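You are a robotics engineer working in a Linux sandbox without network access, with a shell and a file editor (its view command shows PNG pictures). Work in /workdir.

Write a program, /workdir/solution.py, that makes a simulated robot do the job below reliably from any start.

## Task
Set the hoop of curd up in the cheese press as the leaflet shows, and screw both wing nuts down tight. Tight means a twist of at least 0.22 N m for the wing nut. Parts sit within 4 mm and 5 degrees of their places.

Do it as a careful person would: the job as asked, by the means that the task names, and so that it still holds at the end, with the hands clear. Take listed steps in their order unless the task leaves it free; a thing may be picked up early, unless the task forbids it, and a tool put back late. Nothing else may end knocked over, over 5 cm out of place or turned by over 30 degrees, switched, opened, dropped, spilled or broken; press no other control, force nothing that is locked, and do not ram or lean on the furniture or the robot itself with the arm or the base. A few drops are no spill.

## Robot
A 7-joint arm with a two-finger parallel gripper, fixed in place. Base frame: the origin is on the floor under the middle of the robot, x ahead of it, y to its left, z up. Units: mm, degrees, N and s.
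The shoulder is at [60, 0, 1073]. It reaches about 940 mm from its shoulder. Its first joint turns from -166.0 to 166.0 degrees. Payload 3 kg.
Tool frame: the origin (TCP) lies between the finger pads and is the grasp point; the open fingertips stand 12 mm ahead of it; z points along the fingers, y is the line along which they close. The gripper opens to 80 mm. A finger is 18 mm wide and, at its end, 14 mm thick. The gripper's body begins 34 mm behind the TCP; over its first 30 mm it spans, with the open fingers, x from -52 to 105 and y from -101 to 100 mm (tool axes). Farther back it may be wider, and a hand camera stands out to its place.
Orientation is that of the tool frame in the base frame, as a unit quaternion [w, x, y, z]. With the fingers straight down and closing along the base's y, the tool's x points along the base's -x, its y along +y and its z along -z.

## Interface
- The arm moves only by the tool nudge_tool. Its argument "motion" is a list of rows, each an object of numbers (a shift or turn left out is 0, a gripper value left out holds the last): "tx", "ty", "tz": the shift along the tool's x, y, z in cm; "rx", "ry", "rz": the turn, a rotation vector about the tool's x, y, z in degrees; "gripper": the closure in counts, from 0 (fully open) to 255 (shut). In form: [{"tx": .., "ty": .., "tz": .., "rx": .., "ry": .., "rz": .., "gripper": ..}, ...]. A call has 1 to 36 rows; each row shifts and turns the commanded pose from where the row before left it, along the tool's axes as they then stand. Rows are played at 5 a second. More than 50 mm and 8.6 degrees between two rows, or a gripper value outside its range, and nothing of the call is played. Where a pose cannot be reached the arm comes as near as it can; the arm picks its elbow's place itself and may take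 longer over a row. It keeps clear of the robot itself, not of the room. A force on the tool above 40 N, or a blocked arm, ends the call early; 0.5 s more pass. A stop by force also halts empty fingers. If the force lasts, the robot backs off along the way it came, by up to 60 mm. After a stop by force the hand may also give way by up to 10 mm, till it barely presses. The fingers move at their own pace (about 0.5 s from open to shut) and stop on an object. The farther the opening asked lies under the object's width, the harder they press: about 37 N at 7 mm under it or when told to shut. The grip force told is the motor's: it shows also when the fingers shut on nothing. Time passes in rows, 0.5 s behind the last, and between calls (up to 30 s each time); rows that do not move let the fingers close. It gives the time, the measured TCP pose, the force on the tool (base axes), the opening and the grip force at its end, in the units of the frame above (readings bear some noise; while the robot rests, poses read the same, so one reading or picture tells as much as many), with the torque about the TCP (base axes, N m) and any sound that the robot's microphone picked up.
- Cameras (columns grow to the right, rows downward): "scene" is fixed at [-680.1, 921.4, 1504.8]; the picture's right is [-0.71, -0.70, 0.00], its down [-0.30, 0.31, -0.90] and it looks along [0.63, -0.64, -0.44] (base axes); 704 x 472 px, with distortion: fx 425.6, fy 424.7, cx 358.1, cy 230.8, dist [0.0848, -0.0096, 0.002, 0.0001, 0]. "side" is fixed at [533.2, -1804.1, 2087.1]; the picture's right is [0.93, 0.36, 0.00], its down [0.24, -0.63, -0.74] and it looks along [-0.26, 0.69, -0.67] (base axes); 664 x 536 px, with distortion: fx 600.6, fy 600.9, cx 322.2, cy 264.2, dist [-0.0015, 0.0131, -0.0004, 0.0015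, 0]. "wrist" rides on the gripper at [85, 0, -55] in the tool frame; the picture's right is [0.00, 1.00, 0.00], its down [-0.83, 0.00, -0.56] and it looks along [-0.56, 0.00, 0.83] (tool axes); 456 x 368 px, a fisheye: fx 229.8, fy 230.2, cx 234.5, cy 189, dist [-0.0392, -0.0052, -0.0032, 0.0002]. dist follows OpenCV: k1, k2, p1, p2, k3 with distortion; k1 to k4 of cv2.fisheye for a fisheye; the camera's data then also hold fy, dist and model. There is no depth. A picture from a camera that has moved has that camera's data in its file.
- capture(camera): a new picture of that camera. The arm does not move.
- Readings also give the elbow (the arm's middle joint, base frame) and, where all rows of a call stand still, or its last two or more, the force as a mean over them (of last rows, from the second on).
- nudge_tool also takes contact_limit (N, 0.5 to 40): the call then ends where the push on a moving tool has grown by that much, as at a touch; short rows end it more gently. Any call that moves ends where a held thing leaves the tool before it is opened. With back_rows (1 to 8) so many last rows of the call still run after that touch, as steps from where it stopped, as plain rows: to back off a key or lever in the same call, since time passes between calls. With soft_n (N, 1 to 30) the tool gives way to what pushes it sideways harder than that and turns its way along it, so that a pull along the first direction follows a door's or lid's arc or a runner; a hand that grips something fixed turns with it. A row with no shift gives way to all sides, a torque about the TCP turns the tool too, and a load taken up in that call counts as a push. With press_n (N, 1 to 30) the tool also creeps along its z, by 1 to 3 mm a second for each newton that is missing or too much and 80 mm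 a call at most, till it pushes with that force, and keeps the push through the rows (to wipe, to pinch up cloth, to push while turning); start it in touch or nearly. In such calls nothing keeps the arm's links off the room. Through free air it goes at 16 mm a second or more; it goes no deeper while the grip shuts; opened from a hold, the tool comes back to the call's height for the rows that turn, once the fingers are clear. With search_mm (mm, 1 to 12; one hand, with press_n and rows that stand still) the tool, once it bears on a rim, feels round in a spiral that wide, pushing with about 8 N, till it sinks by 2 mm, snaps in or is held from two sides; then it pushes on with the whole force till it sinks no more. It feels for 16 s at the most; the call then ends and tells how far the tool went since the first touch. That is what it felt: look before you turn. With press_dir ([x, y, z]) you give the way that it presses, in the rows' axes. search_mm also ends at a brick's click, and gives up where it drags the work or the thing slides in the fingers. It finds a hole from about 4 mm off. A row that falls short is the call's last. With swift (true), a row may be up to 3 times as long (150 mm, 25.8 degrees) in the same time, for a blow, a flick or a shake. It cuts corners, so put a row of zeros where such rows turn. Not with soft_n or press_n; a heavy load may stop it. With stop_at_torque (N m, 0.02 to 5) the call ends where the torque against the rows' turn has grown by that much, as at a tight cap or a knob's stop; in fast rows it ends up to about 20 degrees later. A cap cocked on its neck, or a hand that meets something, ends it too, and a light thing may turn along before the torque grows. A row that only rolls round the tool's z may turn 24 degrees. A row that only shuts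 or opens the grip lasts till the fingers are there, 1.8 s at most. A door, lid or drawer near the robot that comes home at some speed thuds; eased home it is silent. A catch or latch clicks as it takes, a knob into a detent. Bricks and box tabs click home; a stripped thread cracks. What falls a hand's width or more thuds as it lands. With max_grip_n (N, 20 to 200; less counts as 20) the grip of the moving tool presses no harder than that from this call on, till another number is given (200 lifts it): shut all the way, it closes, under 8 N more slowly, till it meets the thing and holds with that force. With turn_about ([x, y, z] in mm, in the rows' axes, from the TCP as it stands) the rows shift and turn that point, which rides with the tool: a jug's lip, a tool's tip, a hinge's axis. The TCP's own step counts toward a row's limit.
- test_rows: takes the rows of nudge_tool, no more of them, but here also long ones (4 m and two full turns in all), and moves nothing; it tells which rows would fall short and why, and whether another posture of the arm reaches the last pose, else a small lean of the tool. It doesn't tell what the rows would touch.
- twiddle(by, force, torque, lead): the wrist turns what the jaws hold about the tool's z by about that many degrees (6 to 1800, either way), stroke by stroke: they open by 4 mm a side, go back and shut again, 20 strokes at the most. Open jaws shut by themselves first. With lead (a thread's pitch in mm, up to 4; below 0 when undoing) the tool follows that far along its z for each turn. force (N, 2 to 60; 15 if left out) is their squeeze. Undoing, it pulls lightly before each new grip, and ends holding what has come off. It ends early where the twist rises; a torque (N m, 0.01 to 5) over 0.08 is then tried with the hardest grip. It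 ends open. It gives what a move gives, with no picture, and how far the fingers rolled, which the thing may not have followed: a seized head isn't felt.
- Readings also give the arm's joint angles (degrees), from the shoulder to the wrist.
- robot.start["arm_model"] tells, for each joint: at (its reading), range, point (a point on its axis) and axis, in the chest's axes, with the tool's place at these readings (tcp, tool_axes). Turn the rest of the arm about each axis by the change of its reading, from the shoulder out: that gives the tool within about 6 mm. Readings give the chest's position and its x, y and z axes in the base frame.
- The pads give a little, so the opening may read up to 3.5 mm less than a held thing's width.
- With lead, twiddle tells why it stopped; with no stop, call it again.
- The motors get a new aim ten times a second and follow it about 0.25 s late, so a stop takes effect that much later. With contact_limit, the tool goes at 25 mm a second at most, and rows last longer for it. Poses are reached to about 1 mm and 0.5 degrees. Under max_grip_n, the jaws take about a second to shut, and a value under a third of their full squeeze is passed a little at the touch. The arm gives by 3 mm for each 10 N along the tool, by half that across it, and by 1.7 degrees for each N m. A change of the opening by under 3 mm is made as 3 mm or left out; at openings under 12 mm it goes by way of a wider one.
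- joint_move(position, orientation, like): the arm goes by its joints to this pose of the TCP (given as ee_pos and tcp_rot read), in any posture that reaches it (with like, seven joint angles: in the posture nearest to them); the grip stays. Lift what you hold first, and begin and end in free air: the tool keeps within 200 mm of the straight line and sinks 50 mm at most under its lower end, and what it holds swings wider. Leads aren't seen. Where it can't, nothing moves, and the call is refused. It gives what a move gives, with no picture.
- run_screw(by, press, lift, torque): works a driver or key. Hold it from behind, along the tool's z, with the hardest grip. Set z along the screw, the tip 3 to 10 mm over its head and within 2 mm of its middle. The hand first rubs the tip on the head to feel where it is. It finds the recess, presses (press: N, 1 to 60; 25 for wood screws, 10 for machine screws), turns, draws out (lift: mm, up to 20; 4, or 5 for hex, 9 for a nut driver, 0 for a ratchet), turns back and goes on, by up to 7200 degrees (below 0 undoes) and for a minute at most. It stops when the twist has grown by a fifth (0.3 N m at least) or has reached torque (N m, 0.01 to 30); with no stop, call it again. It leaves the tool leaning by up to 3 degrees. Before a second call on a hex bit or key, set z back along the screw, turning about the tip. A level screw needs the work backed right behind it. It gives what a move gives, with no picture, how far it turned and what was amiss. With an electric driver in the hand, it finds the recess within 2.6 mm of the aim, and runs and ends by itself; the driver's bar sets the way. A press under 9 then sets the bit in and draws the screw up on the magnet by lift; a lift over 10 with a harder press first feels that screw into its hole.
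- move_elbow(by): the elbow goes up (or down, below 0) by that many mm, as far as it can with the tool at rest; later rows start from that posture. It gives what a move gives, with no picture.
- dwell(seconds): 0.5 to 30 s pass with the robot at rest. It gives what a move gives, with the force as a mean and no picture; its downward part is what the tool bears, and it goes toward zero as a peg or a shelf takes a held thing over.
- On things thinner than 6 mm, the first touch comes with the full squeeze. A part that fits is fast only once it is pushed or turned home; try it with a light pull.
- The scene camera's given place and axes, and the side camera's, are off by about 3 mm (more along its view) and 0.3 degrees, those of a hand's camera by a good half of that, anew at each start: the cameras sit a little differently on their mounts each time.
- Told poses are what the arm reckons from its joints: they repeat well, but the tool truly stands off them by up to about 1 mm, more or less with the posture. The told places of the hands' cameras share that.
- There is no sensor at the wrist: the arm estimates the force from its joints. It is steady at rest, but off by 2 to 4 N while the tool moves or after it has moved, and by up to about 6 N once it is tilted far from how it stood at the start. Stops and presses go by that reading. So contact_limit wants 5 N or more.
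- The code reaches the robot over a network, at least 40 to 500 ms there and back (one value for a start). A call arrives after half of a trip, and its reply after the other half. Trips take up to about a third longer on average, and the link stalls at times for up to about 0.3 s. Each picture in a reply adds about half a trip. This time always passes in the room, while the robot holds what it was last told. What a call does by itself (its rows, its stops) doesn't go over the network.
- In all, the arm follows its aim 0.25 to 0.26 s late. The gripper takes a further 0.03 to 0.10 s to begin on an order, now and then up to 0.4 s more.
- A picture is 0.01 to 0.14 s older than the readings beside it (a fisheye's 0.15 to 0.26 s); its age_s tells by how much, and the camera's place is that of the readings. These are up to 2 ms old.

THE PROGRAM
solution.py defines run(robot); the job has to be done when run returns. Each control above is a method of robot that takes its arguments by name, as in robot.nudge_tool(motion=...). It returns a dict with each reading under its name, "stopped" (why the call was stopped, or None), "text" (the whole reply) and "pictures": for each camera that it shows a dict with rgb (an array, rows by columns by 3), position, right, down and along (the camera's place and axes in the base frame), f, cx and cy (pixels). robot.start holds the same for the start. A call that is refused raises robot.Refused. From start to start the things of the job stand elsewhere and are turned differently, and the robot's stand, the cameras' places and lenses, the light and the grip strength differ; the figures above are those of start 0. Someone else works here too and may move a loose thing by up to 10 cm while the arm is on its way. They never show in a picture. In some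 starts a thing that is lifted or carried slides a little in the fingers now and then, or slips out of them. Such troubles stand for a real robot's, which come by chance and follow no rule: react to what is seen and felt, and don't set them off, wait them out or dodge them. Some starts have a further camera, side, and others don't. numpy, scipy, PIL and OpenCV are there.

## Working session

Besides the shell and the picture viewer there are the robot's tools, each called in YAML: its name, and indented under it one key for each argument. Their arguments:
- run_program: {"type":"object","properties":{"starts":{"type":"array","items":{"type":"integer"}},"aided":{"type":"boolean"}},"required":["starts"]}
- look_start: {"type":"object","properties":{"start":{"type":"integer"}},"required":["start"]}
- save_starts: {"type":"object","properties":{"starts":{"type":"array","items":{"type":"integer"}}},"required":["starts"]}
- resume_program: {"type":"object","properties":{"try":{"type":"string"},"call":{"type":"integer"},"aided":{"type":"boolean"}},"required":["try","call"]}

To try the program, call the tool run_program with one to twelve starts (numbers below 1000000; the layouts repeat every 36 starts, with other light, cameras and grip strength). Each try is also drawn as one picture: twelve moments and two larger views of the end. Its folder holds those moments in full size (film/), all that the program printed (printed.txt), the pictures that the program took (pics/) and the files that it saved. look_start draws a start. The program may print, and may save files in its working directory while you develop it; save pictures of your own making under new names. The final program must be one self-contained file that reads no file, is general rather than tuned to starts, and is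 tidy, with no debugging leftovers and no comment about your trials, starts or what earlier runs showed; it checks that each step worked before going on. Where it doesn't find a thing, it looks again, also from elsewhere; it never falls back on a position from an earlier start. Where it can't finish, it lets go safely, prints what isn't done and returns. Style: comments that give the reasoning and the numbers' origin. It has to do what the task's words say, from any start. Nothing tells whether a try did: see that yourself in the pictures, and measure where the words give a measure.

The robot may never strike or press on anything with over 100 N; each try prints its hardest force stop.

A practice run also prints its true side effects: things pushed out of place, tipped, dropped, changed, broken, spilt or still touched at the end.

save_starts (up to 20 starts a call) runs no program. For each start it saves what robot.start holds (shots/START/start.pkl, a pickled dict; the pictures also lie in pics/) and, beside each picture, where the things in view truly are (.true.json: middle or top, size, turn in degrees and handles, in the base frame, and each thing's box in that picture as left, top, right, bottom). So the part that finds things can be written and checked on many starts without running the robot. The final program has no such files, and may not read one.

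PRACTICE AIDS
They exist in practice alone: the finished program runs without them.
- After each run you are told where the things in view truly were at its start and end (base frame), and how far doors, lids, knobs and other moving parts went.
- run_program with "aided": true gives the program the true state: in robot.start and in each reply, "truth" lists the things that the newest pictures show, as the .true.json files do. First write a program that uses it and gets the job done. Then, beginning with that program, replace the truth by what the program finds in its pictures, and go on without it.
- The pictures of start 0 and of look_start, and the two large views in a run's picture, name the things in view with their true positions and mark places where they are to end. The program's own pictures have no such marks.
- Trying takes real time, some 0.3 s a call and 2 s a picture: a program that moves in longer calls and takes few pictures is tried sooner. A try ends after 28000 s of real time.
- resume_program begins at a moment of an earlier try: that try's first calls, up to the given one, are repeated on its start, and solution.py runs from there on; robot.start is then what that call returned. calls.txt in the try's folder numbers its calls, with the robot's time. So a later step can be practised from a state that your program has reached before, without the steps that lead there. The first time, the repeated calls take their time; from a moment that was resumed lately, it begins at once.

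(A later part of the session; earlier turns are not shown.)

```bash
cd /workdir; wc -l src/*.py; cat src/10_geometry.py src/20_parts.py
```

```text
   207 src/10_geometry.py
    93 src/20_parts.py
   173 src/30_arm.py
   185 src/40_room.py
   202 src/50_view.py
    94 src/55_fit.py
   190 src/58_find.py
   118 src/60_grips.py
   239 src/70_scene.py
   550 src/80_job.py
  2051 total
import copy
import functools
import itertools

import cv2
import numpy as np
from scipy.spatial import cKDTree
from scipy.spatial.transform import Rotation

X, Y, Z = np.eye(3)


# ---------------------------------------------------------------- geometry

def unit(v):
    v = np.asarray(v, float)
    return v / (np.linalg.norm(v, axis=-1, keepdims=True) + 1e-12)


def norm(v):
    return float(np.linalg.norm(v))


def from_rotvec(v):
    return cv2.Rodrigues(np.radians(v))[0]


def rotvec(R):
    return np.degrees(cv2.Rodrigues(np.ascontiguousarray(R))[0].ravel())


def turn(axis, degrees):
    return from_rotvec(unit(axis) * degrees)


def spin(axis, degrees):
    """Rotations about x, y or z (0, 1, 2) for one angle or an array of them."""
    t = np.radians(degrees)
    R = np.zeros(np.shape(t) + (3, 3))
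    i, j = (axis + 1) % 3, (axis + 2) % 3
    R[..., axis, axis], R[..., i, i], R[..., j, j], R[..., j, i], R[..., i, j] = 1, np.cos(t), np.cos(t), np.sin(t), -np.sin(t)
    return R


def twist(R):
    """How far a rotation turns about the vertical, apart from its tilt."""
    return float(np.degrees(np.arctan2(R[1, 0] - R[0, 1], R[0, 0] + R[1, 1])))


def angle(a, b):
    return float(np.degrees(np.arccos(np.clip(unit(a) @ unit(b), -1, 1))))


def swing(a, b):
    """The smallest rotation that takes direction a to direction b."""
    axis = np.cross(a, b)
    if norm(axis) < 1e-9:
        axis = np.cross(a, X if abs(unit(a)[0]) < 0.9 else Y)
    return turn(axis, angle(a, b))


def heading(v):
    return float(np.degrees(np.arctan2(v[1], v[0])))


def level(v):
    return np.array([v[0], v[1], 0.0])


class Pose:
    """A place p and a rotation R; @ chains poses or maps points."""

    def __init__(self, p=(0, 0, 0), R=np.eye(3)):
        self.p, self.R = np.array(p, float), np.array(R, float)

    def __matmul__(self, other):
        if isinstance(other, Pose):
            return Pose(self.R @ other.p + self.p, self.R @ other.R)
        return np.asarray(other, float) @ self.R.T + self.p

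    def __add__(self, shift):
        return Pose(self.p + shift, self.R)

    def inv(self):
        return Pose(-self.R.T @ self.p, self.R.T)

    def moved(self, d):
        """Shifted by d[:3] and turned about its own origin by the rotation vector d[3:]."""
        return Pose(self.p + d[:3], from_rotvec(d[3:]) @ self.R)

    def toward(self, other, share):
        return self.moved(share * self.gap_to(other))

    def gap_to(self, other):
        return np.r_[other.p - self.p, rotvec(other.R @ self.R.T)]

    @property
    def axis(self):
        return self.R[:, 2]


class Solid:
    """A flat outline that is either spun about z (as r, z pairs) or given a thickness along z."""

    CELL = 0.25     # mm per cell of the outline's raster

    def __init__(self, outline, depth=None, at=Pose(), faint=()):
        self.outline, self.depth, self.at, self.faint = np.array(outline, float), depth, at, faint
        self.to_local = at.inv()
        ahead = np.roll(self.outline, -1, 0)
        area = np.sum(self.outline[:, 0] * ahead[:, 1] - self.outline[:, 1] * ahead[:, 0])
        self.normals = unit((ahead - self.outline)[:, ::-1] * [1, -1]) * np.sign(area)
        low, high = self.outline.min(0), self.outline.max(0)
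        self.origin = low - 2 * self.CELL
        cells = (self.outline - self.origin) / self.CELL
        self.raster = np.zeros(np.ceil(cells.max(0)[::-1]).astype(int) + 3, np.uint8)
        cv2.fillPoly(self.raster, [np.round(cells * 8).astype(np.int32)], 1, shift=3)
        if depth is None:
            self.low, self.high = np.array([-high[0], -high[0], low[1]]), np.array([high[0], high[0], high[1]])
        else:
            self.low, self.high = np.r_[low, depth[0]], np.r_[high, depth[1]]

    def contains(self, q):
        """For points in the solid's own axes."""
        flat = (np.hypot(q[..., 0], q[..., 1]), q[..., 2]) if self.depth is None else (q[..., 0], q[..., 1])
        i, j = (np.clip((flat[k] - self.origin[k]) / self.CELL + 0.5, 0, self.raster.shape[1 - k] - 1).astype(int)
                for k in (0, 1))
        return (self.raster[j, i] > 0) & (q[..., 2] >= self.low[2]) & (q[..., 2] <= self.high[2])

    def hides(self, eye, points):
        """Which points the solid hides from the eye: their rays are sampled where they cross its box."""
        eye, points = self.to_local @ eye, self.to_local @ points
        ray = eye - points + 1e-9
        a, b = (self.low - points) / ray, (self.high - points) / ray
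        length = np.linalg.norm(ray, axis=1)
        first = np.maximum(np.minimum(a, b).max(1), 1.0 / length)    # a point doesn't hide itself
        last = np.minimum(np.maximum(a, b).min(1), 1)
        hidden = first < last
        if hidden.any():
            steps = int(np.clip(((last - first) * length)[hidden].max() / 0.8, 4, 120))
            t = first[hidden, None] + (last - first)[hidden, None] * np.linspace(0, 1, steps)
            hidden[hidden] = self.contains(points[hidden, None] + t[..., None] * ray[hidden, None]).any(1)
        return hidden

    def skin(self, step):
        """Points spread over the surface, and their outward normals."""
        found = []
        for a, b, n in zip(self.outline, np.roll(self.outline, -1, 0), self.normals):
            for u, v in np.linspace(a, b, int(np.ceil(norm(b - a) / step)) + 1):
                if self.depth is not None:
                    z = np.linspace(*self.depth, int(np.ceil(np.ptp(self.depth) / step)) + 1)
                    found.append(np.c_[u + 0 * z, v + 0 * z, z, np.tile([n[0], n[1], 0], (len(z), 1))])
                elif max(a[0], b[0]) > 0:
                    t = np.linspace(0, 2 * np.pi, max(8, int(6.3 * u / step)), endpoint=False)
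                    c, s = np.cos(t), np.sin(t)
                    found.append(np.c_[u * c, u * s, v + 0 * t, n[0] * c, n[0] * s, n[1] + 0 * t])
        if self.depth is not None:
            grid = np.mgrid[self.low[0]:self.high[0]:step, self.low[1]:self.high[1]:step].reshape(2, -1).T + step / 2
            for z, side in zip(self.depth, (-1, 1)):
                face = np.c_[grid, np.tile([z, 0, 0, side], (len(grid), 1))]
                found.append(face[self.contains(face[:, :3])])
        found = np.vstack(found)
        return self.at @ found[:, :3], found[:, 3:] @ self.at.R.T

    def edges(self, eye, step):
        """Points on the rims and outlines that may show from the eye, with their tangents.

        The third array holds the same points a hair off the surface, for the test of what is hidden."""
        eye = self.to_local @ eye
        out, ahead, normals = self.outline, np.roll(self.outline, -1, 0), self.normals
        corners = unit(normals + np.roll(normals, 1, 0))
        found = []

        def line(a, b, off):
            count = max(1, int(norm(b - a) / step))
            points = a + (b - a) * ((np.arange(count) + 0.5) / count)[:, None]
            found.append((points, np.tile(unit(b - a), (count, 1)), points + 0.5 * off))

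        for k, (a, b, n, c) in enumerate(zip(out, ahead, normals, corners)):
            if self.depth is None:
                if a[0] > 0 and k not in self.faint:
                    t = np.linspace(0, 2 * np.pi, max(12, int(6.3 * a[0] / step)), endpoint=False)
                    radial = np.c_[np.cos(t), np.sin(t), 0 * t]
                    points = a[0] * radial + a[1] * Z
                    found.append((points, np.cross(Z, radial), points + 0.5 * (c[0] * radial + c[1] * Z)))
                if n[0] > 0.5:
                    # The outline of a cone runs where its normal is square to the line of sight.
                    cosine = (a[0] - n[1] * (eye[2] - a[1]) / n[0]) / (np.hypot(eye[0], eye[1]) + 1e-9)
                    for side in (-1, 1) if abs(cosine) < 1 else ():
                        t = np.arctan2(eye[1], eye[0]) + side * np.arccos(cosine)
                        radial = np.array([np.cos(t), np.sin(t), 0])
                        line(a[0] * radial + a[1] * Z, b[0] * radial + b[1] * Z, radial)
            else:
                for z, side in zip(self.depth, (-1, 1)):
                    line(np.r_[a, z], np.r_[b, z], unit(np.r_[n, side]))
                if n @ normals[k - 1] < 0.3:
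                    line(np.r_[a, self.depth[0]], np.r_[a, self.depth[1]], np.r_[c, 0])
        points, tangents, lifted = (np.vstack(column) for column in zip(*found))
        return self.at @ points, tangents @ self.at.R.T, self.at @ lifted


def box(x, y, z):
    return Solid([(x[0], y[0]), (x[1], y[0]), (x[1], y[1]), (x[0], y[1])], depth=z)


def tube(outer, inner, low, high, x=0.0, y=0.0, faint=()):
    return Solid([(inner, low), (outer, low), (outer, high), (inner, high)], at=Pose((x, y, 0)), faint=faint)


# ---------------------------------------------------------------- the parts
# Sizes in mm, measured by fitting these shapes to close pictures. Each part's origin is the
# middle of its underside as it sits in the press.

class Kind:
    """What all parts of one name share. rests lists how it may lie: its tilt about x, the turn
    about the vertical after which it looks the same again (0 for any), and its roll about its axis."""

    def __init__(self, name, colour, solids, step=4.0, rests=((0, 0, 0),)):
        self.name, self.colour, self.solids, self.rests = name, colour, solids, rests
        self.pieces, normals = zip(*(s.skin(step) for s in solids))
        self.skin, self.normals = np.vstack(self.pieces), np.vstack(normals)
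        self.low, self.high = self.skin.min(0), self.skin.max(0)
        self.radius, self.height = self.high[0], self.high[2]
        self.middle = (self.low + self.high) * Z / 2
        self.reach = np.linalg.norm(self.skin - self.middle, axis=1).max()


class Thing:
    def __init__(self, kind, pose):
        self.kind, self.pose = kind, pose

    @property
    def middle(self):
        return self.pose @ self.kind.middle

    @property
    def tilt(self):
        return angle(self.pose.axis, Z)

    def hides(self, eye, points):
        ray = points - eye
        along = np.clip(ray @ (self.middle - eye) / (ray ** 2).sum(1), 0, 1)
        near = np.linalg.norm(eye + along[:, None] * ray - self.middle, axis=1) < self.kind.reach
        if near.any():
            local = self.pose.inv()
            near[near] = np.any([s.hides(local @ eye, local @ points[near]) for s in self.kind.solids], 0)
        return near

    def overlaps(self, other):
        """Whether the two would be in each other, by more than a fit's error."""
        if norm(self.middle - other.middle) > self.kind.reach + other.kind.reach:
            return False
        points = (other.pose.inv() @ self.pose) @ self.kind.skin
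        return np.any([s.contains(s.to_local @ points) for s in other.kind.solids], 0).mean() > 0.08


DECK = 24.5         # top of the press's wooden base
ROD_X = 82.0        # the rods stand this far from its middle
ROD_TOP = 220.0
THREAD_END = 181.0  # below this the rods are a little thicker
BOARD_THICK = 12.0
PEGS = [(150, -35), (205, -35), (150, 25), (205, 25)]   # in the board's axes; the collars come on two
WING = [(10, 1.6), (23.3, 15.3), (22.3, 20.8), (18.8, 23.3), (11.4, 20.1), (7, 12.5)]

BASE = Kind("press base", "dark wood",
            [box((-104.9, 104.9), (-61.8, 61.8), (0, 22.8))]
            + [tube(3.9, 0, DECK + 6, ROD_TOP, x, faint=(1,)) for x in (-ROD_X, ROD_X)]
            + [tube(2.4, 0, DECK, DECK + 10, x, y) for x in (-41.8, 41.8) for y in (-41.8, 41.8)],
            step=5, rests=[(0, 180, 0)])
PAN = Kind("drip pan", "plain", [Solid([(0, 0), (53.7, 0), (57.3, 17), (54.4, 17), (50.9, 2.5), (0, 2.5)])], step=5)
CUP = Kind("drain cup", "blue", [Solid([(0, 0), (48.2, 0), (48.8, 28), (46, 28), (45.5, 3.2), (0, 3.2)])], step=5)
HOOP = Kind("hoop", "plain", [Solid([(0, 0), (44.5, 0), (44.5, 90), (42.4, 90), (42.4, 53.6), (0, 53.6)])], step=5)
FOLLOWER = Kind("follower", "light wood", [Solid([(0, 0), (40.6, 0), (40.6, 12.6), (12, 12.6), (12, 40), (0, 40)])])
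BLOCK = Kind("pusher block", "dark wood", [Solid([(0, 16), (13, 16), (13, 0), (21.7, 0), (21.7, 36), (0, 36)])],
             rests=[(0, 0, 0), (90, 360, 0), (180, 0, 0)])
BAR = Kind("cross bar", "dark wood",
           [box((-99.9, 99.9), (-14.9, 14.9), (0, 17.7))] + [tube(4.9, 0, 17.6, 17.7, x) for x in (-ROD_X, ROD_X)],
           rests=[(0, 180, 0)])
HOLE = Kind("hole in the bar", "dark wood", [tube(14, 4.9, 0, 17.7, faint=(1, 2))])
ROD_END = Kind("rod's end", "plain", [Solid([(0, -1.2), (3.9, -1.2), (2.8, 0), (0, 0)])])
SPRING = Kind("spring", "red", [Solid([(5.3, 1.7), (7, 0), (8.8, 1.7), (8.8, 28.3), (7, 30), (5.3, 28.3)], faint=(1, 4))],
              step=3, rests=[(0, 0, 0), (90, 180, 0)])
COLLAR = Kind("collar", "brass", [tube(11.9, 4.8, 0, 8)], step=3, rests=[(0, 0, 0), (90, 180, 0)])
NUT = Kind("wing nut", "plain",
           [tube(10, 4.4, 0, 12)]
           + [Solid(np.multiply(WING, [side, 1]), depth=(-2, 2), at=Pose(R=turn(X, 90))) for side in (-1, 1)],
           step=3, rests=[(0, 180, 0), (90, 360, -15), (90, 360, 15)])
BOARD = Kind("board", "mat", [box((-329.8, 329.8), (-149.7, 149.7), (-BOARD_THICK, 0)), box((-322.1, 322.1), (-141.9, 141.9), (-0.1, 0))],
             step=8)
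PEG_SET = Kind("pegs", "light wood", [tube(4, 0, 0, 18, x, y) for x, y in PEGS])
# The leaflet leans back behind the board. This slab is larger than it and stands a little before it.
LEAFLET = Kind("leaflet", "plain", [Solid([(-295, 0), (208, 0), (208, 340), (-295, 340)], depth=(-1, 0),
                                          at=Pose((0, 163, -BOARD_THICK), turn(X, 54)))], step=12)

# A finger, from its pad's face outward, and a slightly larger shape for what it hides.
UPRIGHT = Pose(R=[[0, 0, 1], [1, 0, 0], [0, 1, 0]])
FINGER = Kind("finger", "plain", [Solid([(9.1, -4.8), (9.1, 9.6), (14.2, 9.6), (14.2, -4.8), (15.2, -4.9), (26.5, -22.2),
                                         (26.5, -35), (17.4, -35), (17.4, -22.2), (8.3, -4.9)], (-9.4, 9.4), UPRIGHT)])
FINGER_SHADE = Kind("finger", "plain", [Solid([(-0.3, -5), (-0.3, 12.5), (16, 12.5), (17, -3), (28, -20), (28, -35),
                                               (12, -35), (12, -20), (8, -5)], (-10, 10), UPRIGHT)])
```

```bash
cd /workdir; cat src/30_arm.py src/40_room.py
```

```text
# ---------------------------------------------------------------- the arm

OPEN = 80.0


class Trouble(Exception):
    """A step didn't go as meant; the caller looks again and decides."""


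class Chain:
    """The arm's kinematics, to foresee its reach and where its links will be.

    The links' lengths are those of arm_model, written for the arm stretched straight up."""

    UPPER, FORE, HAND = np.array([82.5, 0, 316]), np.array([-82.5, 0, 384]), np.array([-88, 0, 207])

    def __init__(self, start):
        model = start["arm_model"]
        self.shoulder = np.add(start["chest position"], model["point"][0])
        self.range = np.array(model["range"]) + [4, -4]
        # The elbow is straight at 27 degrees, and an arm that has passed that point doesn't come back.
        self.range[3, 0] = 36

    def forward(self, q):
        """The tool's pose, and a point on each joint's axis and that axis."""
        R, p, points, axes = np.eye(3), self.shoulder, np.empty((7, 3)), np.empty((7, 3))
        for i, link in enumerate((None, None, self.UPPER, self.FORE, None, self.HAND, None)):
            points[i], axes[i] = p, R[:, 2 - i % 2]
            R = R @ spin(2 - i % 2, q[i])
            p = p if link is None else p + R @ link
        return Pose(p, R), points, axes

    def allowed(self, q, spare=0):
        return np.all((q > self.range[:, 0] + spare) & (q < self.range[:, 1] - spare), axis=-1)

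    def postures(self, tool):
        """Elbow-up joint angles for a pose, in closed form for every 6 degrees of the last joint."""
        q7 = np.arange(self.range[6, 0] + 3, self.range[6, 1], 6.0)
        V = tool.R @ spin(2, -q7)
        e = np.einsum("nij,ni->nj", V, self.shoulder - tool.p + V @ self.HAND)    # wrist to shoulder
        a, b = norm(self.UPPER), norm(self.FORE)
        with np.errstate(invalid="ignore"):
            q4 = angle(self.UPPER, self.FORE) + np.degrees(np.arccos(((e ** 2).sum(1) - a * a - b * b) / (2 * a * b)))
            d = -self.FORE - spin(1, -q4) @ self.UPPER      # the same line in the forearm's axes
            q6 = np.degrees(np.arctan2(e[:, 0], -e[:, 2]) - np.arccos(-d[:, 2] / np.hypot(e[:, 0], e[:, 2])))
        f = np.einsum("nij,nj->ni", spin(1, q6), e)
        q5 = (np.degrees(np.arctan2(d[:, 1], d[:, 0]) - np.arctan2(f[:, 1], f[:, 0])) + 180) % 360 - 180
        U = V @ spin(1, -q6) @ spin(2, -q5) @ spin(1, -q4)
        side = np.sign(-U[:, 2, 0])
        q123 = np.degrees([np.arctan2(side * U[:, 1, 2], side * U[:, 0, 2]), side * np.arccos(np.clip(U[:, 2, 2], -1, 1)),
                           np.arctan2(side * U[:, 2, 1], -side * U[:, 2, 0])])
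        q = np.c_[q123.T, q4, q5, q6, q7]
        return q[self.allowed(q) & (np.abs(q[:, 2]) < 85) & (np.abs(q[:, 4]) < 130)]

    def follow(self, q, goal):
        """Joints for a pose near that of q, by least joint motion as the arm itself does; None if out of range."""
        for _ in range(8):
            tool, points, axes = self.forward(q)
            gap = tool.gap_to(goal)
            if np.abs(gap).max() < 0.3:
                return q if self.allowed(q) else None
            jacobian = np.vstack([np.radians(np.cross(axes, tool.p - points).T), axes.T])
            step = jacobian.T @ np.linalg.solve(jacobian @ jacobian.T + 1e-4 * np.eye(6), gap)
            q = q + step * min(1, 20 / np.abs(step).max())
        return None

    def stretch(self, tool):
        """How near the wrist can be to the shoulder for this pose."""
        line = self.shoulder - (tool.p - self.HAND[2] * tool.axis)
        along = line @ tool.axis
        return np.hypot(along, norm(line - along * tool.axis) + self.HAND[0])

    def reaches(self, tool):
        return self.stretch(tool) < 717     # the span of the arm with the elbow at its limit

    def balls(self, q):
        """Balls that cover the forearm and the wrist, which bulges 130 mm to one side."""
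        _, points, axes = self.forward(q)
        wrist, fore, side, roll = points[4], axes[4], axes[5], axes[6]
        head = points[6] - self.HAND[2] * roll
        centres = [wrist, wrist + 40 * side, wrist + 80 * side, wrist + 85 * side - 55 * fore,
                   wrist + 80 * side - 110 * fore, wrist + 55 * side - 165 * fore, wrist - 220 * fore,
                   wrist - 290 * fore, (wrist + head) / 2, head - 30 * roll, head + 15 * roll, head + 55 * roll]
        return np.array(centres), np.array([56, 60, 55, 45, 42, 48, 62, 62, 54, 52, 50, 48])


def between(a, b, way=0, mm=45.0, degrees=8.0, ease=False):
    """Poses from a to b. The turn is split into one about the vertical and a tilt, so that what
    hangs level stays level; way adds a whole turn to go round the other side."""
    yaw = twist(b.R @ a.R.T)
    tilt = rotvec(spin(2, -yaw) @ b.R @ a.R.T)
    yaw -= 360 * np.sign(yaw) * way
    count = max(1, int(np.ceil(max(norm(b.p - a.p) / mm, np.hypot(yaw, norm(tilt)) / degrees))))
    steps = np.ones(count)
    if ease and count > 1:
        steps = np.r_[0.5, steps[1:], 0.5]
    return [Pose(a.p + s * (b.p - a.p), spin(2, s * yaw) @ from_rotvec(s * tilt) @ a.R)
            for s in np.cumsum(steps) / steps.sum()]


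class Arm:
    """Turns poses into rows and keeps the newest readings."""

    def __init__(self, robot):
        self.robot, self.chain = robot, Chain(robot.start)
        self.read(robot.start)
        self.aim = self.tool    # rows count from the commanded pose, which the arm misses by up to 1 mm

    def read(self, reply):
        w, x, y, z = reply["tcp_rot"]
        self.tool = Pose(reply["ee_pos"], Rotation.from_quat([x, y, z, w]).as_matrix())
        self.q, self.gap = np.array(reply["joint angles"]), reply["finger_gap"]
        self.force, self.torque = np.array(reply["wrist_force"]), np.array(reply["ft_torque"])
        self.stopped, self.reply = reply["stopped"], reply

    def play(self, poses, **options):
        """Go through the poses; a number among them is an opening for the jaws. True if nothing stopped the arm."""
        for first in range(0, len(poses), 36):
            rows = []
            for pose in poses[first:first + 36]:
                if not isinstance(pose, Pose):
                    rows.append({"gripper": int(round(255 * (1 - np.clip(pose, 0, OPEN) / OPEN)))})
                    continue
                step = self.aim.inv() @ pose
                rows.append(dict(zip(("tx", "ty", "tz", "rx", "ry", "rz"), np.r_[step.p / 10, rotvec(step.R)].tolist())))
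                self.aim = pose
            self.read(self.robot.nudge_tool(motion=rows, **options))
            miss = self.tool.gap_to(self.aim)
            if self.stopped or "press_n" in options or norm(miss[:3]) > 12 or norm(miss[3:]) > 6:
                self.aim = self.tool
                return not self.stopped and "press_n" in options
        return True

    def line(self, goal, mm=20.0, degrees=8.0, **options):
        return self.play(between(self.aim, goal, mm=mm, degrees=degrees, ease=True), **options)

    def travel(self, steps):
        """Carry out a plan of Room.plan."""
        for step in steps:
            if isinstance(step, list):
                done = self.play(step)
            else:
                goal = self.chain.forward(step)[0]
                x, y, z, w = Rotation.from_matrix(goal.R).as_quat().tolist()
                try:
                    self.read(self.robot.joint_move(position=goal.p.tolist(), orientation=[w, x, y, z], like=step.tolist()))
                except self.robot.Refused as refusal:
                    raise Trouble(f"no change of posture: {refusal}") from None
                done = not self.stopped
                self.aim = goal if done else self.tool
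            if not done:
                raise Trouble(f"stopped on the way: {self.stopped or 'out of reach'}")

    def settle(self, goal, mm=0.35, degrees=0.35):
        """The joints stick within about a millimetre of their aim: shift the aim till the reading fits."""
        for _ in range(5):
            miss = self.tool.gap_to(goal)
            if norm(miss[:2]) < mm and abs(miss[2]) < 2 * mm and norm(miss[3:]) < degrees:
                break
            self.line(self.aim.moved(0.8 * miss))

    def jaws(self, gap):
        self.play([gap])

    def roll(self, degrees, step, sink=0.0):
        """Poses that roll the tool about its own z from its aim, and sink it along that."""
        count = int(np.ceil(abs(degrees) / step))
        return [self.aim @ Pose(Z * sink * i / count, spin(2, degrees * i / count)) for i in range(1, count + 1)]

    def rest(self, seconds=0.5):
        self.read(self.robot.dwell(seconds=seconds))


# ---------------------------------------------------------------- keeping clear

CAMERA = Pose((85, 0, -55), turn(Y, -34.2))


# (frame, low, high, margin) of the boxes that cover the hand, in the tool's axes. It is the same to both sides.
HAND = [(Pose(), (-23, -102, -70), (23, 102, -34), 3.0),        # body, slim toward the fingers
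        (Pose(), (-33, -104, -150), (33, 104, -70), 4.0),
        (Pose(), (-52, -18, -88), (-20, 18, -45), 3.0),         # the box on its back
        (Pose(), (20, -8, -110), (90, 8, -68), 3.0),            # camera stalk
        (CAMERA, (-15, -16, -30), (15, 16, 1), 4.0)]
FINGER_STEPS = [(0, 14.5, -5, 12), (4, 21, -15, -5), (9, 26.5, -35, -15)]    # y from the pad's face, and z
AMPLE = 16.0    # more room than this isn't told apart


class Body:
    """The hand at one opening, with what it holds."""

    def __init__(self, gap, held=None):
        self.frames, self.centres, self.halves, self.margins, self.corners = self.boxes(round(gap))
        self.load = None if held is None else held.pose @ held.kind.skin[::3]
        self.low, self.high = self.corners.min((0, 1)) - AMPLE, self.corners.max((0, 1)) + AMPLE

    @staticmethod
    @functools.cache
    def boxes(gap):
        boxes = HAND + [(Pose(), (-9.5, gap / 2 + inner, top), (9.5, gap / 2 + outer, bottom), 0.5)
                        for inner, outer, top, bottom in FINGER_STEPS]
        frames = np.float32([frame.R.T for frame, *_ in boxes])
        centres = np.float32([frame.R.T @ frame.p + np.add(low, high) / 2 for frame, low, high, _ in boxes])
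        halves = np.float32([np.subtract(high, low) / 2 for _, low, high, _ in boxes])
        corners = np.array([frame @ list(itertools.product(*zip(low, high))) for frame, low, high, _ in boxes])
        return frames, centres[..., None], halves[..., None], np.array([b[3] for b in boxes]), \
            np.hstack([corners, corners * [1, -1, 1]])


def rise(chain, pose, z):
    """Corners that lead up to height z, drawing in toward the shoulder if the arm is stretched."""
    up = top = pose + Z * max(0, z - pose.p[2])
    while chain.stretch(top) > max(704, chain.stretch(pose)):
        top = top + 5 * unit(level(chain.shoulder - top.p))
    return [top] if top is up else [pose.toward(up, 0.5), top]


class Room:
    """What the arm has to keep clear of, as a cloud of points over a table and a board."""

    def __init__(self, chain, board, things):
        self.chain, self.to_board, self.top = chain, board.pose.inv(), board.pose.p[2]
        rim = BOARD.skin[(BOARD.skin[:, 2] == 0) & (BOARD.normals[:, 2] == 0)]
        cloud = np.vstack([board.pose @ np.vstack([rim, PEG_SET.skin, LEAFLET.skin])] + [t.pose @ t.kind.skin for t in things])
        self.tree, self.cloud = cKDTree(cloud), np.ascontiguousarray(cloud.T, np.float32)

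    def floor(self, points):
        """Height of the board or the table under the points."""
        q = self.to_board @ points
        return self.top - BOARD_THICK * ((np.abs(q[..., 0]) > 330) | (np.abs(q[..., 1]) > 150))

    def hand_room(self, tool, body):
        """Least distance from the hand and its load to anything, less each piece's margin."""
        corners = tool @ body.corners
        room = min(AMPLE, ((corners[..., 2] - self.floor(corners)).min(1) - body.margins).min())
        x, y, z = np.float32(tool.R.T) @ self.cloud - np.float32(tool.R.T @ tool.p)[:, None]
        near = np.flatnonzero((z < body.high[2]) & (np.abs(y) < body.high[1]) & (x > body.low[0]) & (x < body.high[0]))
        if len(near) and room > 0:
            out = np.abs(body.frames @ np.array([x[near], np.abs(y[near]), z[near]]) - body.centres) - body.halves
            distance = np.sqrt((np.maximum(out, 0) ** 2).sum(1)) + np.minimum(out.max(1), 0)
            room = min(room, (distance.min(1) - body.margins).min())
        if body.load is not None and room > -3:
            load = tool @ body.load
            room = min(room, (load[:, 2] - self.floor(load)).min(),
                       self.tree.query(load, distance_upper_bound=AMPLE + 3)[0].min() - 3)
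        return room

    def arm_room(self, q):
        """As hand_room, for the links. Their place is foreseen to about 8 mm."""
        centres, radii = self.chain.balls(q)
        return (np.minimum(self.tree.query(centres, distance_upper_bound=120)[0], centres[:, 2] - self.top) - radii).min() - 8

    def trace(self, q, poses, spare=0):
        """The joints at the end of the poses, or None if one is out of reach or a link would touch."""
        for pose in poses:
            last, q = q, self.chain.follow(q, pose)
            if q is None or not self.chain.allowed(q, spare) or np.abs(q - last).max() > 45 or self.arm_room(q) < 0:
                return None
        return q

    def routes(self, a, b):
        """Lists of corner poses from a to b, the shortest first: over the top, or round the press's front."""
        def in_front(pose):
            return pose + self.to_board.R[1] * min(0, -130 - (self.to_board @ pose.p)[1])

        ways = [[b]]
        for z in self.top + np.array([90, 130, 180, 240, 270, 310, 360, 420]):
            up, down = rise(self.chain, a, z), rise(self.chain, b, z)[::-1] + [b]
            out, back = in_front(up[-1]), in_front(down[0])
            via = self.to_board.inv() @ (0, -200, z - self.top)
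            ways += [up + middle + down for middle in ([], [out], [back], [out, back], [Pose(via, a.R), Pose(via, b.R)])]
        lengths = [sum(norm(v.p - u.p) + 10 for u, v in zip([a] + way, way)) for way in ways]
        return [ways[i] for i in np.argsort(lengths)]

    def route(self, q, a, b, body, spare=10.0):
        """Poses that lead from a to b with room to spare, and the joints there; or None."""
        at_a, at_b = (min(spare, self.hand_room(end, body) - 0.5) for end in (a, b))
        if at_b < 0:
            return None

        def free(pose):
            need = min(spare, at_a + 0.1 * max(0, norm(pose.p - a.p) - 60), at_b + 0.1 * max(0, norm(pose.p - b.p) - 60))
            if norm((pose.p - a.p)[:2]) > 1:    # what is in touch at the start may only rise
                need = max(need, 0)
            return self.chain.reaches(pose) and self.hand_room(pose, body) >= need

        failed = 0
        for corners in self.routes(a, b):
            legs = [(u, v) for u, v in zip([a] + corners, corners) if norm(u.gap_to(v)) > 0.01]
            for way in (0, 1):
                ways = [way * (norm(u.gap_to(v)[3:]) > 20) for u, v in legs]
                if way and not any(ways):
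                    continue
                poses = [p for (u, v), w in zip(legs, ways) for p in between(u, v, w, ease=True)]
                roll = q[6] + sum(rotvec(u.R.T @ v.R)[2] for u, v in zip([a] + poses, poses)) \
                    + heading(b.p - self.chain.shoulder) - heading(a.p - self.chain.shoulder)
                if not self.chain.range[6, 0] - 40 < roll < self.chain.range[6, 1] + 40:
                    continue
                fine = [p for u, v in zip([a] + poses, poses) for p in (u.toward(v, 0.33), u.toward(v, 0.67), v)]
                if all(map(free, fine[::7])) and all(map(free, fine)):
                    end = self.trace(q, poses)
                    if end is not None:
                        return poses, end
                    failed += 1
                    if failed > 14:
                        return None
        return None

    def strain(self, q):
        """A cost for the elbow's lean and for joints near their ends."""
        ends = np.minimum(q - self.chain.range[:, 0], self.chain.range[:, 1] - q)
        return 4 * abs(self.chain.forward(q)[2][3, 2]) + 0.01 * abs(q[2]) + 0.2 * max(0, 20 - ends.min())

    def postures(self, tool):
        """(cost, joint angles) for the postures in which the links keep clear at this pose, the best first."""
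        rooms = [(self.arm_room(q), q) for q in self.chain.postures(tool)]
        return sorted(((self.strain(q) + 0.3 * max(0, 15 - room), q) for room, q in rooms if room > 0), key=lambda c: c[0])

    def hub(self, pose, body):
        """An upright pose in free air before the press, with fingers and load 60 mm over the rods, turned like pose."""
        x = np.clip((self.to_board @ pose.p)[0], -120, 120)
        hang = 12 if body.load is None else max(12, body.load[:, 2].max())
        return Pose(self.to_board.inv() @ (x, -150, ROD_TOP + 60 + hang), swing(pose.axis, -Z) @ pose.R)

    def plan(self, q, start, legs, body, repose=True):
        """How to get to legs[0] such that the straight moves through the other legs work too.

        Returns a list of steps (lists of poses, or joint angles to swing to) and the joints at the last
        leg; or None. The arm's own choice of elbow is tried first, then a change of posture at the hub."""
        def onward(q, legs):
            return self.trace(q, [p for u, v in zip(legs, legs[1:]) for p in between(u, v, mm=20)], 4)

        direct = self.route(q, start, legs[0], body)
        end = direct and onward(direct[1], legs)
        plan = None if end is None else ([direct[0]], end)
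        if not repose or plan and self.strain(end) < (3 if body.load is None else 6):
            return plan
        out = self.route(q, start, self.hub(start, body), body)
        for _, q_deep in self.postures(legs[:2][-1])[:3] if out else ():
            q_first, end = onward(q_deep, legs[:2][::-1]), onward(q_deep, legs[1:])
            if q_first is not None and end is not None and not (plan and self.strain(plan[1]) < self.strain(end) + 1.5):
                back = self.route(q_first, legs[0], self.hub(legs[0], body), body)
                inward = back and back[0][-2::-1] + [legs[0]]
                q_first = back and self.trace(back[1], inward, 4)
                if q_first is not None and onward(q_first, legs) is not None:
                    return [out[0], back[1], inward], end
        return plan

    def clear(self, legs, body):
        """The hand's least room on the straight moves through the legs; below 0 if it touches or is out of reach."""
        room = AMPLE
        for pose in [legs[0]] + [p for u, v in zip(legs, legs[1:]) for p in between(u, v, mm=12)]:
            room = min(room, self.hand_room(pose, body)) if self.chain.reaches(pose) else -1.0
            if room < 0:
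                break
        return room
```

```bash
cd /workdir; cat src/50_view.py src/55_fit.py
```

```text
# ---------------------------------------------------------------- pictures

TABLE = 740.0       # height of the work table; the fit of the board corrects it
# Hue in degrees round the table's white, its spread, and the least saturation, all in log chroma.
COLOURS = {"dark wood": (-26, 12, 0.25), "light wood": (-56, 10, 0.25), "brass": (-73, 10, 0.4), "red": (0, 12, 0.35),
           "blue": (130, 25, 0.3), "mat": (151, 45, 0.08)}


def blur(image, sigma):
    return cv2.GaussianBlur(np.ascontiguousarray(image, np.float32), (0, 0), sigma)


def ramp(value, zero, one):
    return np.clip((value - zero) / (one - zero), 0, 1)


def sample(image, uv, how=cv2.INTER_LINEAR):
    """The image's values at an array of pixel places; 0 outside."""
    flat = uv.reshape(-1, 2).astype(np.float32)
    flat = np.pad(flat, ((0, 512 - len(flat) % 512), (0, 0))).reshape(-1, 512, 2)
    return cv2.remap(image, flat, None, how).reshape((-1,) + image.shape[2:])[:uv.size // 2].reshape(uv.shape[:-1] + image.shape[2:])


class View:
    """One picture. For the hand's camera, mount is its error on its seat, and tool the hand's pose."""

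    def __init__(self, picture, tool=None, gap=OPEN, mount=Pose()):
        self.lens, self.tool, self.gap, self.mount = picture, tool, gap, mount
        axes = np.array([picture["right"], picture["down"], picture["along"]]).T
        self.told = Pose(picture["position"], Rotation.from_matrix(axes).as_matrix())
        self.image = blur(picture["rgb"], 0.6)
        rows, columns = np.indices(self.image.shape[:2])
        self.usable = (np.minimum(np.minimum(rows, rows[::-1]), np.minimum(columns, columns[:, ::-1])) > 3)
        if tool is not None:    # the fisheye's circle, and the hand's body along the lower border
            off = columns - picture["cx"]
            self.usable &= (np.hypot(off, rows - picture["cy"]) < 0.97 * picture["f"]) \
                & (rows < picture["cy"] + 0.62 * picture["f"] - 0.0011 * off ** 2)
        self.usable = self.usable.astype(np.float32)
        self.hand = [] if tool is None else self.fingers(FINGER_SHADE)
        self.classes = {}

    def fingers(self, kind):
        return [Thing(kind, self.tool @ Pose(R=turn(Z, a)) @ Pose(Y * self.gap / 2)) for a in (0, 180)]

    def bare(self):
        """The same view with nothing hidden by the fingers, to look at the fingers themselves."""
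        view = copy.copy(self)
        view.hand = []
        return view

    def without(self, things):
        """The same view with the edges wiped out that the things account for."""
        known = np.zeros(self.usable.shape, np.uint8)
        for thing in things:
            points, normals = self.outline(thing, [], 1.5)
            at, along = self.project(points), normals[:, ::-1] * [1, -1] * max(1, thing.kind.reach / 70)
            cv2.polylines(known, np.round(np.stack([at - along, at + along], 1)).astype(np.int32), False, 1, 3)
        view = copy.copy(self)
        view.slopes = [s * (known == 0)[..., None] for s in self.slopes]
        view.__dict__.pop("lines", None)
        return view

    @property
    def eye(self):
        return self.told @ self.mount

    def project(self, points):
        x, y, z = np.moveaxis(self.eye.inv() @ points, -1, 0)
        k = self.lens["dist"]
        if self.lens["model"] == "fisheye":
            r = np.hypot(x, y) + 1e-9
            t = np.minimum(np.arctan2(r, z), 1.4)
            gain = t * (1 + k[0] * t ** 2 + k[1] * t ** 4 + k[2] * t ** 6 + k[3] * t ** 8) / r
        else:   # only the coarse search uses fixed cameras, and it needs the first term alone
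            z = np.maximum(z, 0.5 * np.hypot(x, y))
            gain = (1 + k[0] * (x * x + y * y) / z ** 2) / z
        return np.stack([self.lens["f"] * gain * x + self.lens["cx"], self.lens["fy"] * gain * y + self.lens["cy"]], -1)

    def frames(self, points):
        return sample(self.usable, self.project(points), cv2.INTER_NEAREST) > 0

    def chroma(self):
        """log R/G, log B/G and log G: light and exposure only add to these."""
        red, green, blue = np.moveaxis(np.log(blur(self.image, 0.8) + 6), -1, 0)
        return np.dstack([red - green, blue - green, green])

    def slopes(self):
        """The colour's change along columns and rows, scaled so that the grain gives about 1."""
        slopes = [cv2.Scharr(self.image, cv2.CV_32F, *order) for order in ((1, 0), (0, 1))]
        grain = np.percentile(np.sqrt((slopes[0] ** 2 + slopes[1] ** 2).sum(2))[self.usable > 0], 25)
        return [s / max(grain, 0.5 * self.image.mean()) for s in slopes]

    def lines(self):
        """For 8 directions of the normal: how surely an edge of that direction runs through each pixel."""
        du, dv = self.slopes
        uu, uv, vv = (du * du).sum(2), (du * dv).sum(2), (dv * dv).sum(2)
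        strength, way = np.sqrt(uu + vv), 0.5 * np.arctan2(2 * uv, uu - vv)
        grid, across = np.dstack(np.indices(uu.shape)[::-1]), np.dstack([np.cos(way), np.sin(way)])
        crest = (strength >= sample(strength, grid + across)) & (strength >= sample(strength, grid - across))
        sure = crest * ramp(strength, 1.8, 5.0)
        maps = [sure * ramp(np.abs(np.cos(way - k * np.pi / 8)), 0.8, 0.95) for k in range(8)]
        return np.array([np.minimum(blur(m, 1.2) * 3.2, 1) for m in maps])

    def likeness(self, colour, white):
        """How well each pixel's hue and saturation fit a colour class."""
        if colour not in self.classes:
            red, blue = np.moveaxis(self.chroma[..., :2] - np.float32(white), -1, 0)
            saturation = np.hypot(red, blue)
            if colour == "plain":
                self.classes[colour] = ramp(saturation, 0.33, 0.2) * (1 - self.likeness("mat", white))
            else:
                hue, spread, least = COLOURS[colour]
                off = (np.degrees(np.arctan2(blue, red)) - hue + 180) % 360 - 180
                self.classes[colour] = ramp(np.abs(off), 1.6 * spread, 0.8 * spread) * ramp(saturation, 0.6 * least, least)
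        return self.classes[colour]

    def outline(self, thing, others, pixels=3.0):
        """The thing's edges that show, every few pixels: points, and unit normals in the picture."""
        eye = self.eye.p
        step = pixels * min(norm(thing.middle - eye), 450) / self.lens["f"] * max(1, thing.kind.reach / 70)
        points, tangents, lifted = (np.vstack(column) for column in
                                    zip(*(s.edges(thing.pose.inv() @ eye, step) for s in thing.kind.solids)))
        shown = self.shows(thing.pose @ lifted, [thing] + others)
        points, tangents = thing.pose @ points[shown], tangents[shown] @ thing.pose.R.T
        along = unit(self.project(points + 0.1 * tangents) - self.project(points))
        return points, along[:, ::-1] * [1, -1]

    def shows(self, points, things):
        shown = self.frames(points)
        for thing in things + self.hand:
            if shown.any():
                shown[shown] = ~thing.hides(self.eye.p, points[shown])
        return shown

    def mask(self, things, grow=0):
        """The pixels that the things cover, each of their pieces taken as convex."""
        mask = np.zeros(self.usable.shape, np.uint8)
        for thing in things:
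            for piece in thing.kind.pieces:
                points = thing.pose @ piece
                points = points[(points - self.eye.p) @ self.eye.axis > 10]
                if len(points) > 2:
                    cv2.fillConvexPoly(mask, cv2.convexHull(np.round(self.project(points) * 8).astype(np.int32)), 1, shift=3)
        return cv2.dilate(mask, np.ones((2 * grow + 1,) * 2, np.uint8)).astype(np.float32)

    def flow(self, points, centre):
        """Pixels that each point moves per mm of shift and per degree of turn about the centre."""
        at = self.project(points)
        shift = np.stack([self.project(points + 0.05 * e) - at for e in (X, Y, Z)], -1) / 0.05
        return at, np.concatenate([shift, np.radians(np.cross((points - centre)[:, None], shift))], -1)

    def crossings(self, at, normals, span):
        """Edges of the picture along each normal: their offsets in pixels, and how sure each is."""
        offsets = np.arange(-span - 0.5, span + 0.51, 0.5)
        du, dv = (sample(s, at[:, None] + offsets[:, None] * normals[:, None], cv2.INTER_CUBIC) for s in self.slopes)
        nu, nv = normals.T[..., None, None]
        across, along = (np.linalg.norm(v, axis=2) for v in (du * nu + dv * nv, du * nv - dv * nu))
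        before, here, after = across[:, :-2], across[:, 1:-1], across[:, 2:]
        crest = (here > before) & (here >= after)
        exact = offsets[1:-1] + 0.25 * crest * (after - before) / np.maximum(2 * here - before - after, 1e-6)
        return exact, crest * ramp(here, 1.5, 6.0) * ramp(along[:, 1:-1] / (here + 1e-6), 0.8, 0.4)


def guess_board(views):
    """A coarse pose of the board, as a teal oblong of its size on white; None if too little of one shows."""
    cell = 10.0
    axis = np.arange(-1200, 1200, cell)
    grid = np.dstack([*np.meshgrid(axis, axis), np.full((len(axis),) * 2, TABLE + BOARD_THICK)])
    within = np.hypot(grid[..., 0], grid[..., 1]) < 1150
    evidence = np.zeros(within.shape, np.float32)
    for view in views:
        shown = view.frames(grid) & within
        if view.tool is not None:
            shown &= view.project(grid)[..., 1] < view.lens["cy"] + 0.25 * view.lens["f"]    # above the fingers
        if shown.sum() < 500:
            continue
        red, blue, light = np.moveaxis(sample(view.chroma, view.project(grid)), -1, 0)
        warmth = red - blue
        pale = shown & (warmth < 0.3)
        pale &= light > np.percentile(light[pale], 80) if pale.any() else False
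        if not pale.any():
            continue
        # The mat is about 0.17 cooler and 0.8 darker than the white top.
        cooler, darker = np.median(warmth[pale]) - warmth, np.median(light[pale]) - light
        mat = ramp(cooler, 0.04, 0.12) * ramp(darker, 0.2, 0.45) * ramp(darker, 2.0, 1.5)
        evidence += shown * (1.0 if view.tool is not None else 0.4) * (1.35 * mat - 0.35 - 0.65 * ramp(darker, 0.4, 0.2))
    u, v = np.mgrid[-42:43, -42:43][::-1] * cell
    best = []
    for yaw in range(0, 180, 3):
        local = np.abs(np.dstack([u, v, 0 * u]) @ turn(Z, yaw))
        outside = np.maximum(local[..., 0] - 330, local[..., 1] - 150)
        match = cv2.filter2D(evidence, -1, ((outside < -8) - 1.5 * ((outside > 4) & (outside < 45))).astype(np.float32))
        best.append((match.max(), yaw, grid.reshape(-1, 3)[match.argmax()]))
    score, yaw, middle = max(best, key=lambda b: b[0])
    if score < 250:     # in cells: an eighth of the mat
        return None
    return Pose(middle, turn(Z, yaw + 180 * (turn(Z, yaw)[:, 1] @ middle < 0)))     # its y points away from the robot


# ---------------------------------------------------------------- fitting shapes to pictures

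class Mover:
    """Things that a fit moves as one. spread says how far they may be off: mm and degrees, in the given axes."""

    def __init__(self, things, spread, axes=np.eye(3), centre=None):
        self.things, self.moved = things, np.zeros(6)
        self.centre = things[0].middle if centre is None else centre
        self.basis = np.kron(np.eye(2), axes) * spread

    def move(self, amount):
        d = self.basis @ amount
        step = Pose(self.centre + d[:3], from_rotvec(d[3:])) @ Pose(-self.centre)
        for thing in self.things:
            thing.pose = step @ thing.pose
        self.centre, self.moved = self.centre + d[:3], self.moved + amount


def fit(views, movers, others=(), spans=(4.0, 2.0, 1.5), mount=None):
    """Moves the movers till their edges lie on those of the pictures.

    Each edge point is drawn toward the picture's edges near it, the nearer the harder, and the reach
    of that pull shrinks from span to span. mount, a Mover in the camera's axes, frees the camera too."""
    everything = [t for m in movers for t in m.things] + list(others)
    free = movers + [mount] * (mount is not None)
    for span in spans:
        rows = []
        for view in views:
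            pairs = [(k, m, t, view, [o for o in everything if o is not t]) for k, m in enumerate(movers) for t in m.things]
            if mount is not None:
                pairs += [(None, None, finger, view.bare(), []) for finger in view.fingers(FINGER)]
            for k, mover, thing, seen_in, hiding in pairs:
                points, normals = seen_in.outline(thing, hiding, 3.0 if mover else 1.5)
                if mover is None:   # leave out what the rubber pad and the knuckle hide
                    local = view.tool.inv() @ points
                    near = ((local[:, 0] > 9) | (local[:, 2] < -6)) & (local[:, 2] > -21)
                    points, normals = points[near], normals[near]
                if len(points) < 5:
                    continue
                at, flow = view.flow(points, view.eye.p)
                pull = np.einsum("ni,nij->nj", normals, flow)
                jacobian = np.zeros((len(points), len(free), 6))
                if mount is not None:
                    jacobian[:, -1] = -pull @ np.kron(np.eye(2), view.eye.R) @ mount.basis
                if mover is not None:
                    pull[:, 3:] = np.radians(np.cross(points - mover.centre, pull[:, :3]))
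                    jacobian[:, k] = pull @ mover.basis
                # Neighbours share their errors, so an outline counts as about 40 points at the most.
                rows.append((jacobian.reshape(len(points), -1), *view.crossings(at, normals, 1.5 * span),
                             np.full(len(points), min(1.0, 40 / len(points)))))
        if not rows:
            return
        jacobian, offsets, sure, share = (np.concatenate(column) for column in zip(*rows))
        moved = np.concatenate([m.moved for m in free])
        amount = np.zeros(len(moved))
        for blur_px in np.geomspace(span * 0.7, max(span * 0.3, 0.5), 8):
            claim = sure * np.exp(-0.5 * ((offsets - (jacobian @ amount)[:, None]) / blur_px) ** 2)
            total = claim.sum(1) + 1e-9
            weight = share * total / (total + 0.25) / blur_px ** 2
            amount = np.linalg.solve(jacobian.T @ (jacobian * weight[:, None]) + np.eye(len(moved)),
                                     jacobian.T @ (weight * (claim * offsets).sum(1) / total) - moved)
        for mover, part in zip(free, amount.reshape(-1, 6)):
            mover.move(part)
        for view in views if mount is not None else ():
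            view.mount = mount.things[0].pose


def slide(views, mover, steps, others):
    """Of many small moves (rows of mm and degrees in the base's axes), the one that meets most edges, and its score."""
    votes, count = np.zeros(len(steps)), 0
    for view, thing in itertools.product(views, mover.things):
        points, normals = view.outline(thing, [o for o in mover.things + others if o is not thing])
        if len(points):
            at, flow = view.flow(points, mover.centre)
            way = np.round(np.arctan2(normals[:, 1], normals[:, 0]) * 8 / np.pi).astype(int) % 8
            u, v = np.moveaxis(at[..., None] + flow @ steps.T + 0.5, 1, 0).astype(int)
            _, height, width = view.lines.shape
            votes += view.lines[way[:, None], np.clip(v, 0, height - 1), np.clip(u, 0, width - 1)].sum(0)
            count += len(points)
    return steps[votes.argmax()], votes.max() / (count + 10)


def agreement(views, thing, others):
    """The share of the thing's edge points that have an edge of the picture within a pixel, and their number."""
    hits = [np.zeros(0)]
    for view in views:
        points, normals = view.outline(thing, others, 2.0)
        if len(points):
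            offsets, sure = view.crossings(view.project(points), normals, 2.0)
            hits.append((np.sqrt(sure) * np.exp(-0.5 * (offsets / 0.8) ** 2)).max(1))
    hits = np.concatenate(hits)
    return hits.sum() / (len(hits) + 5), len(hits)
```

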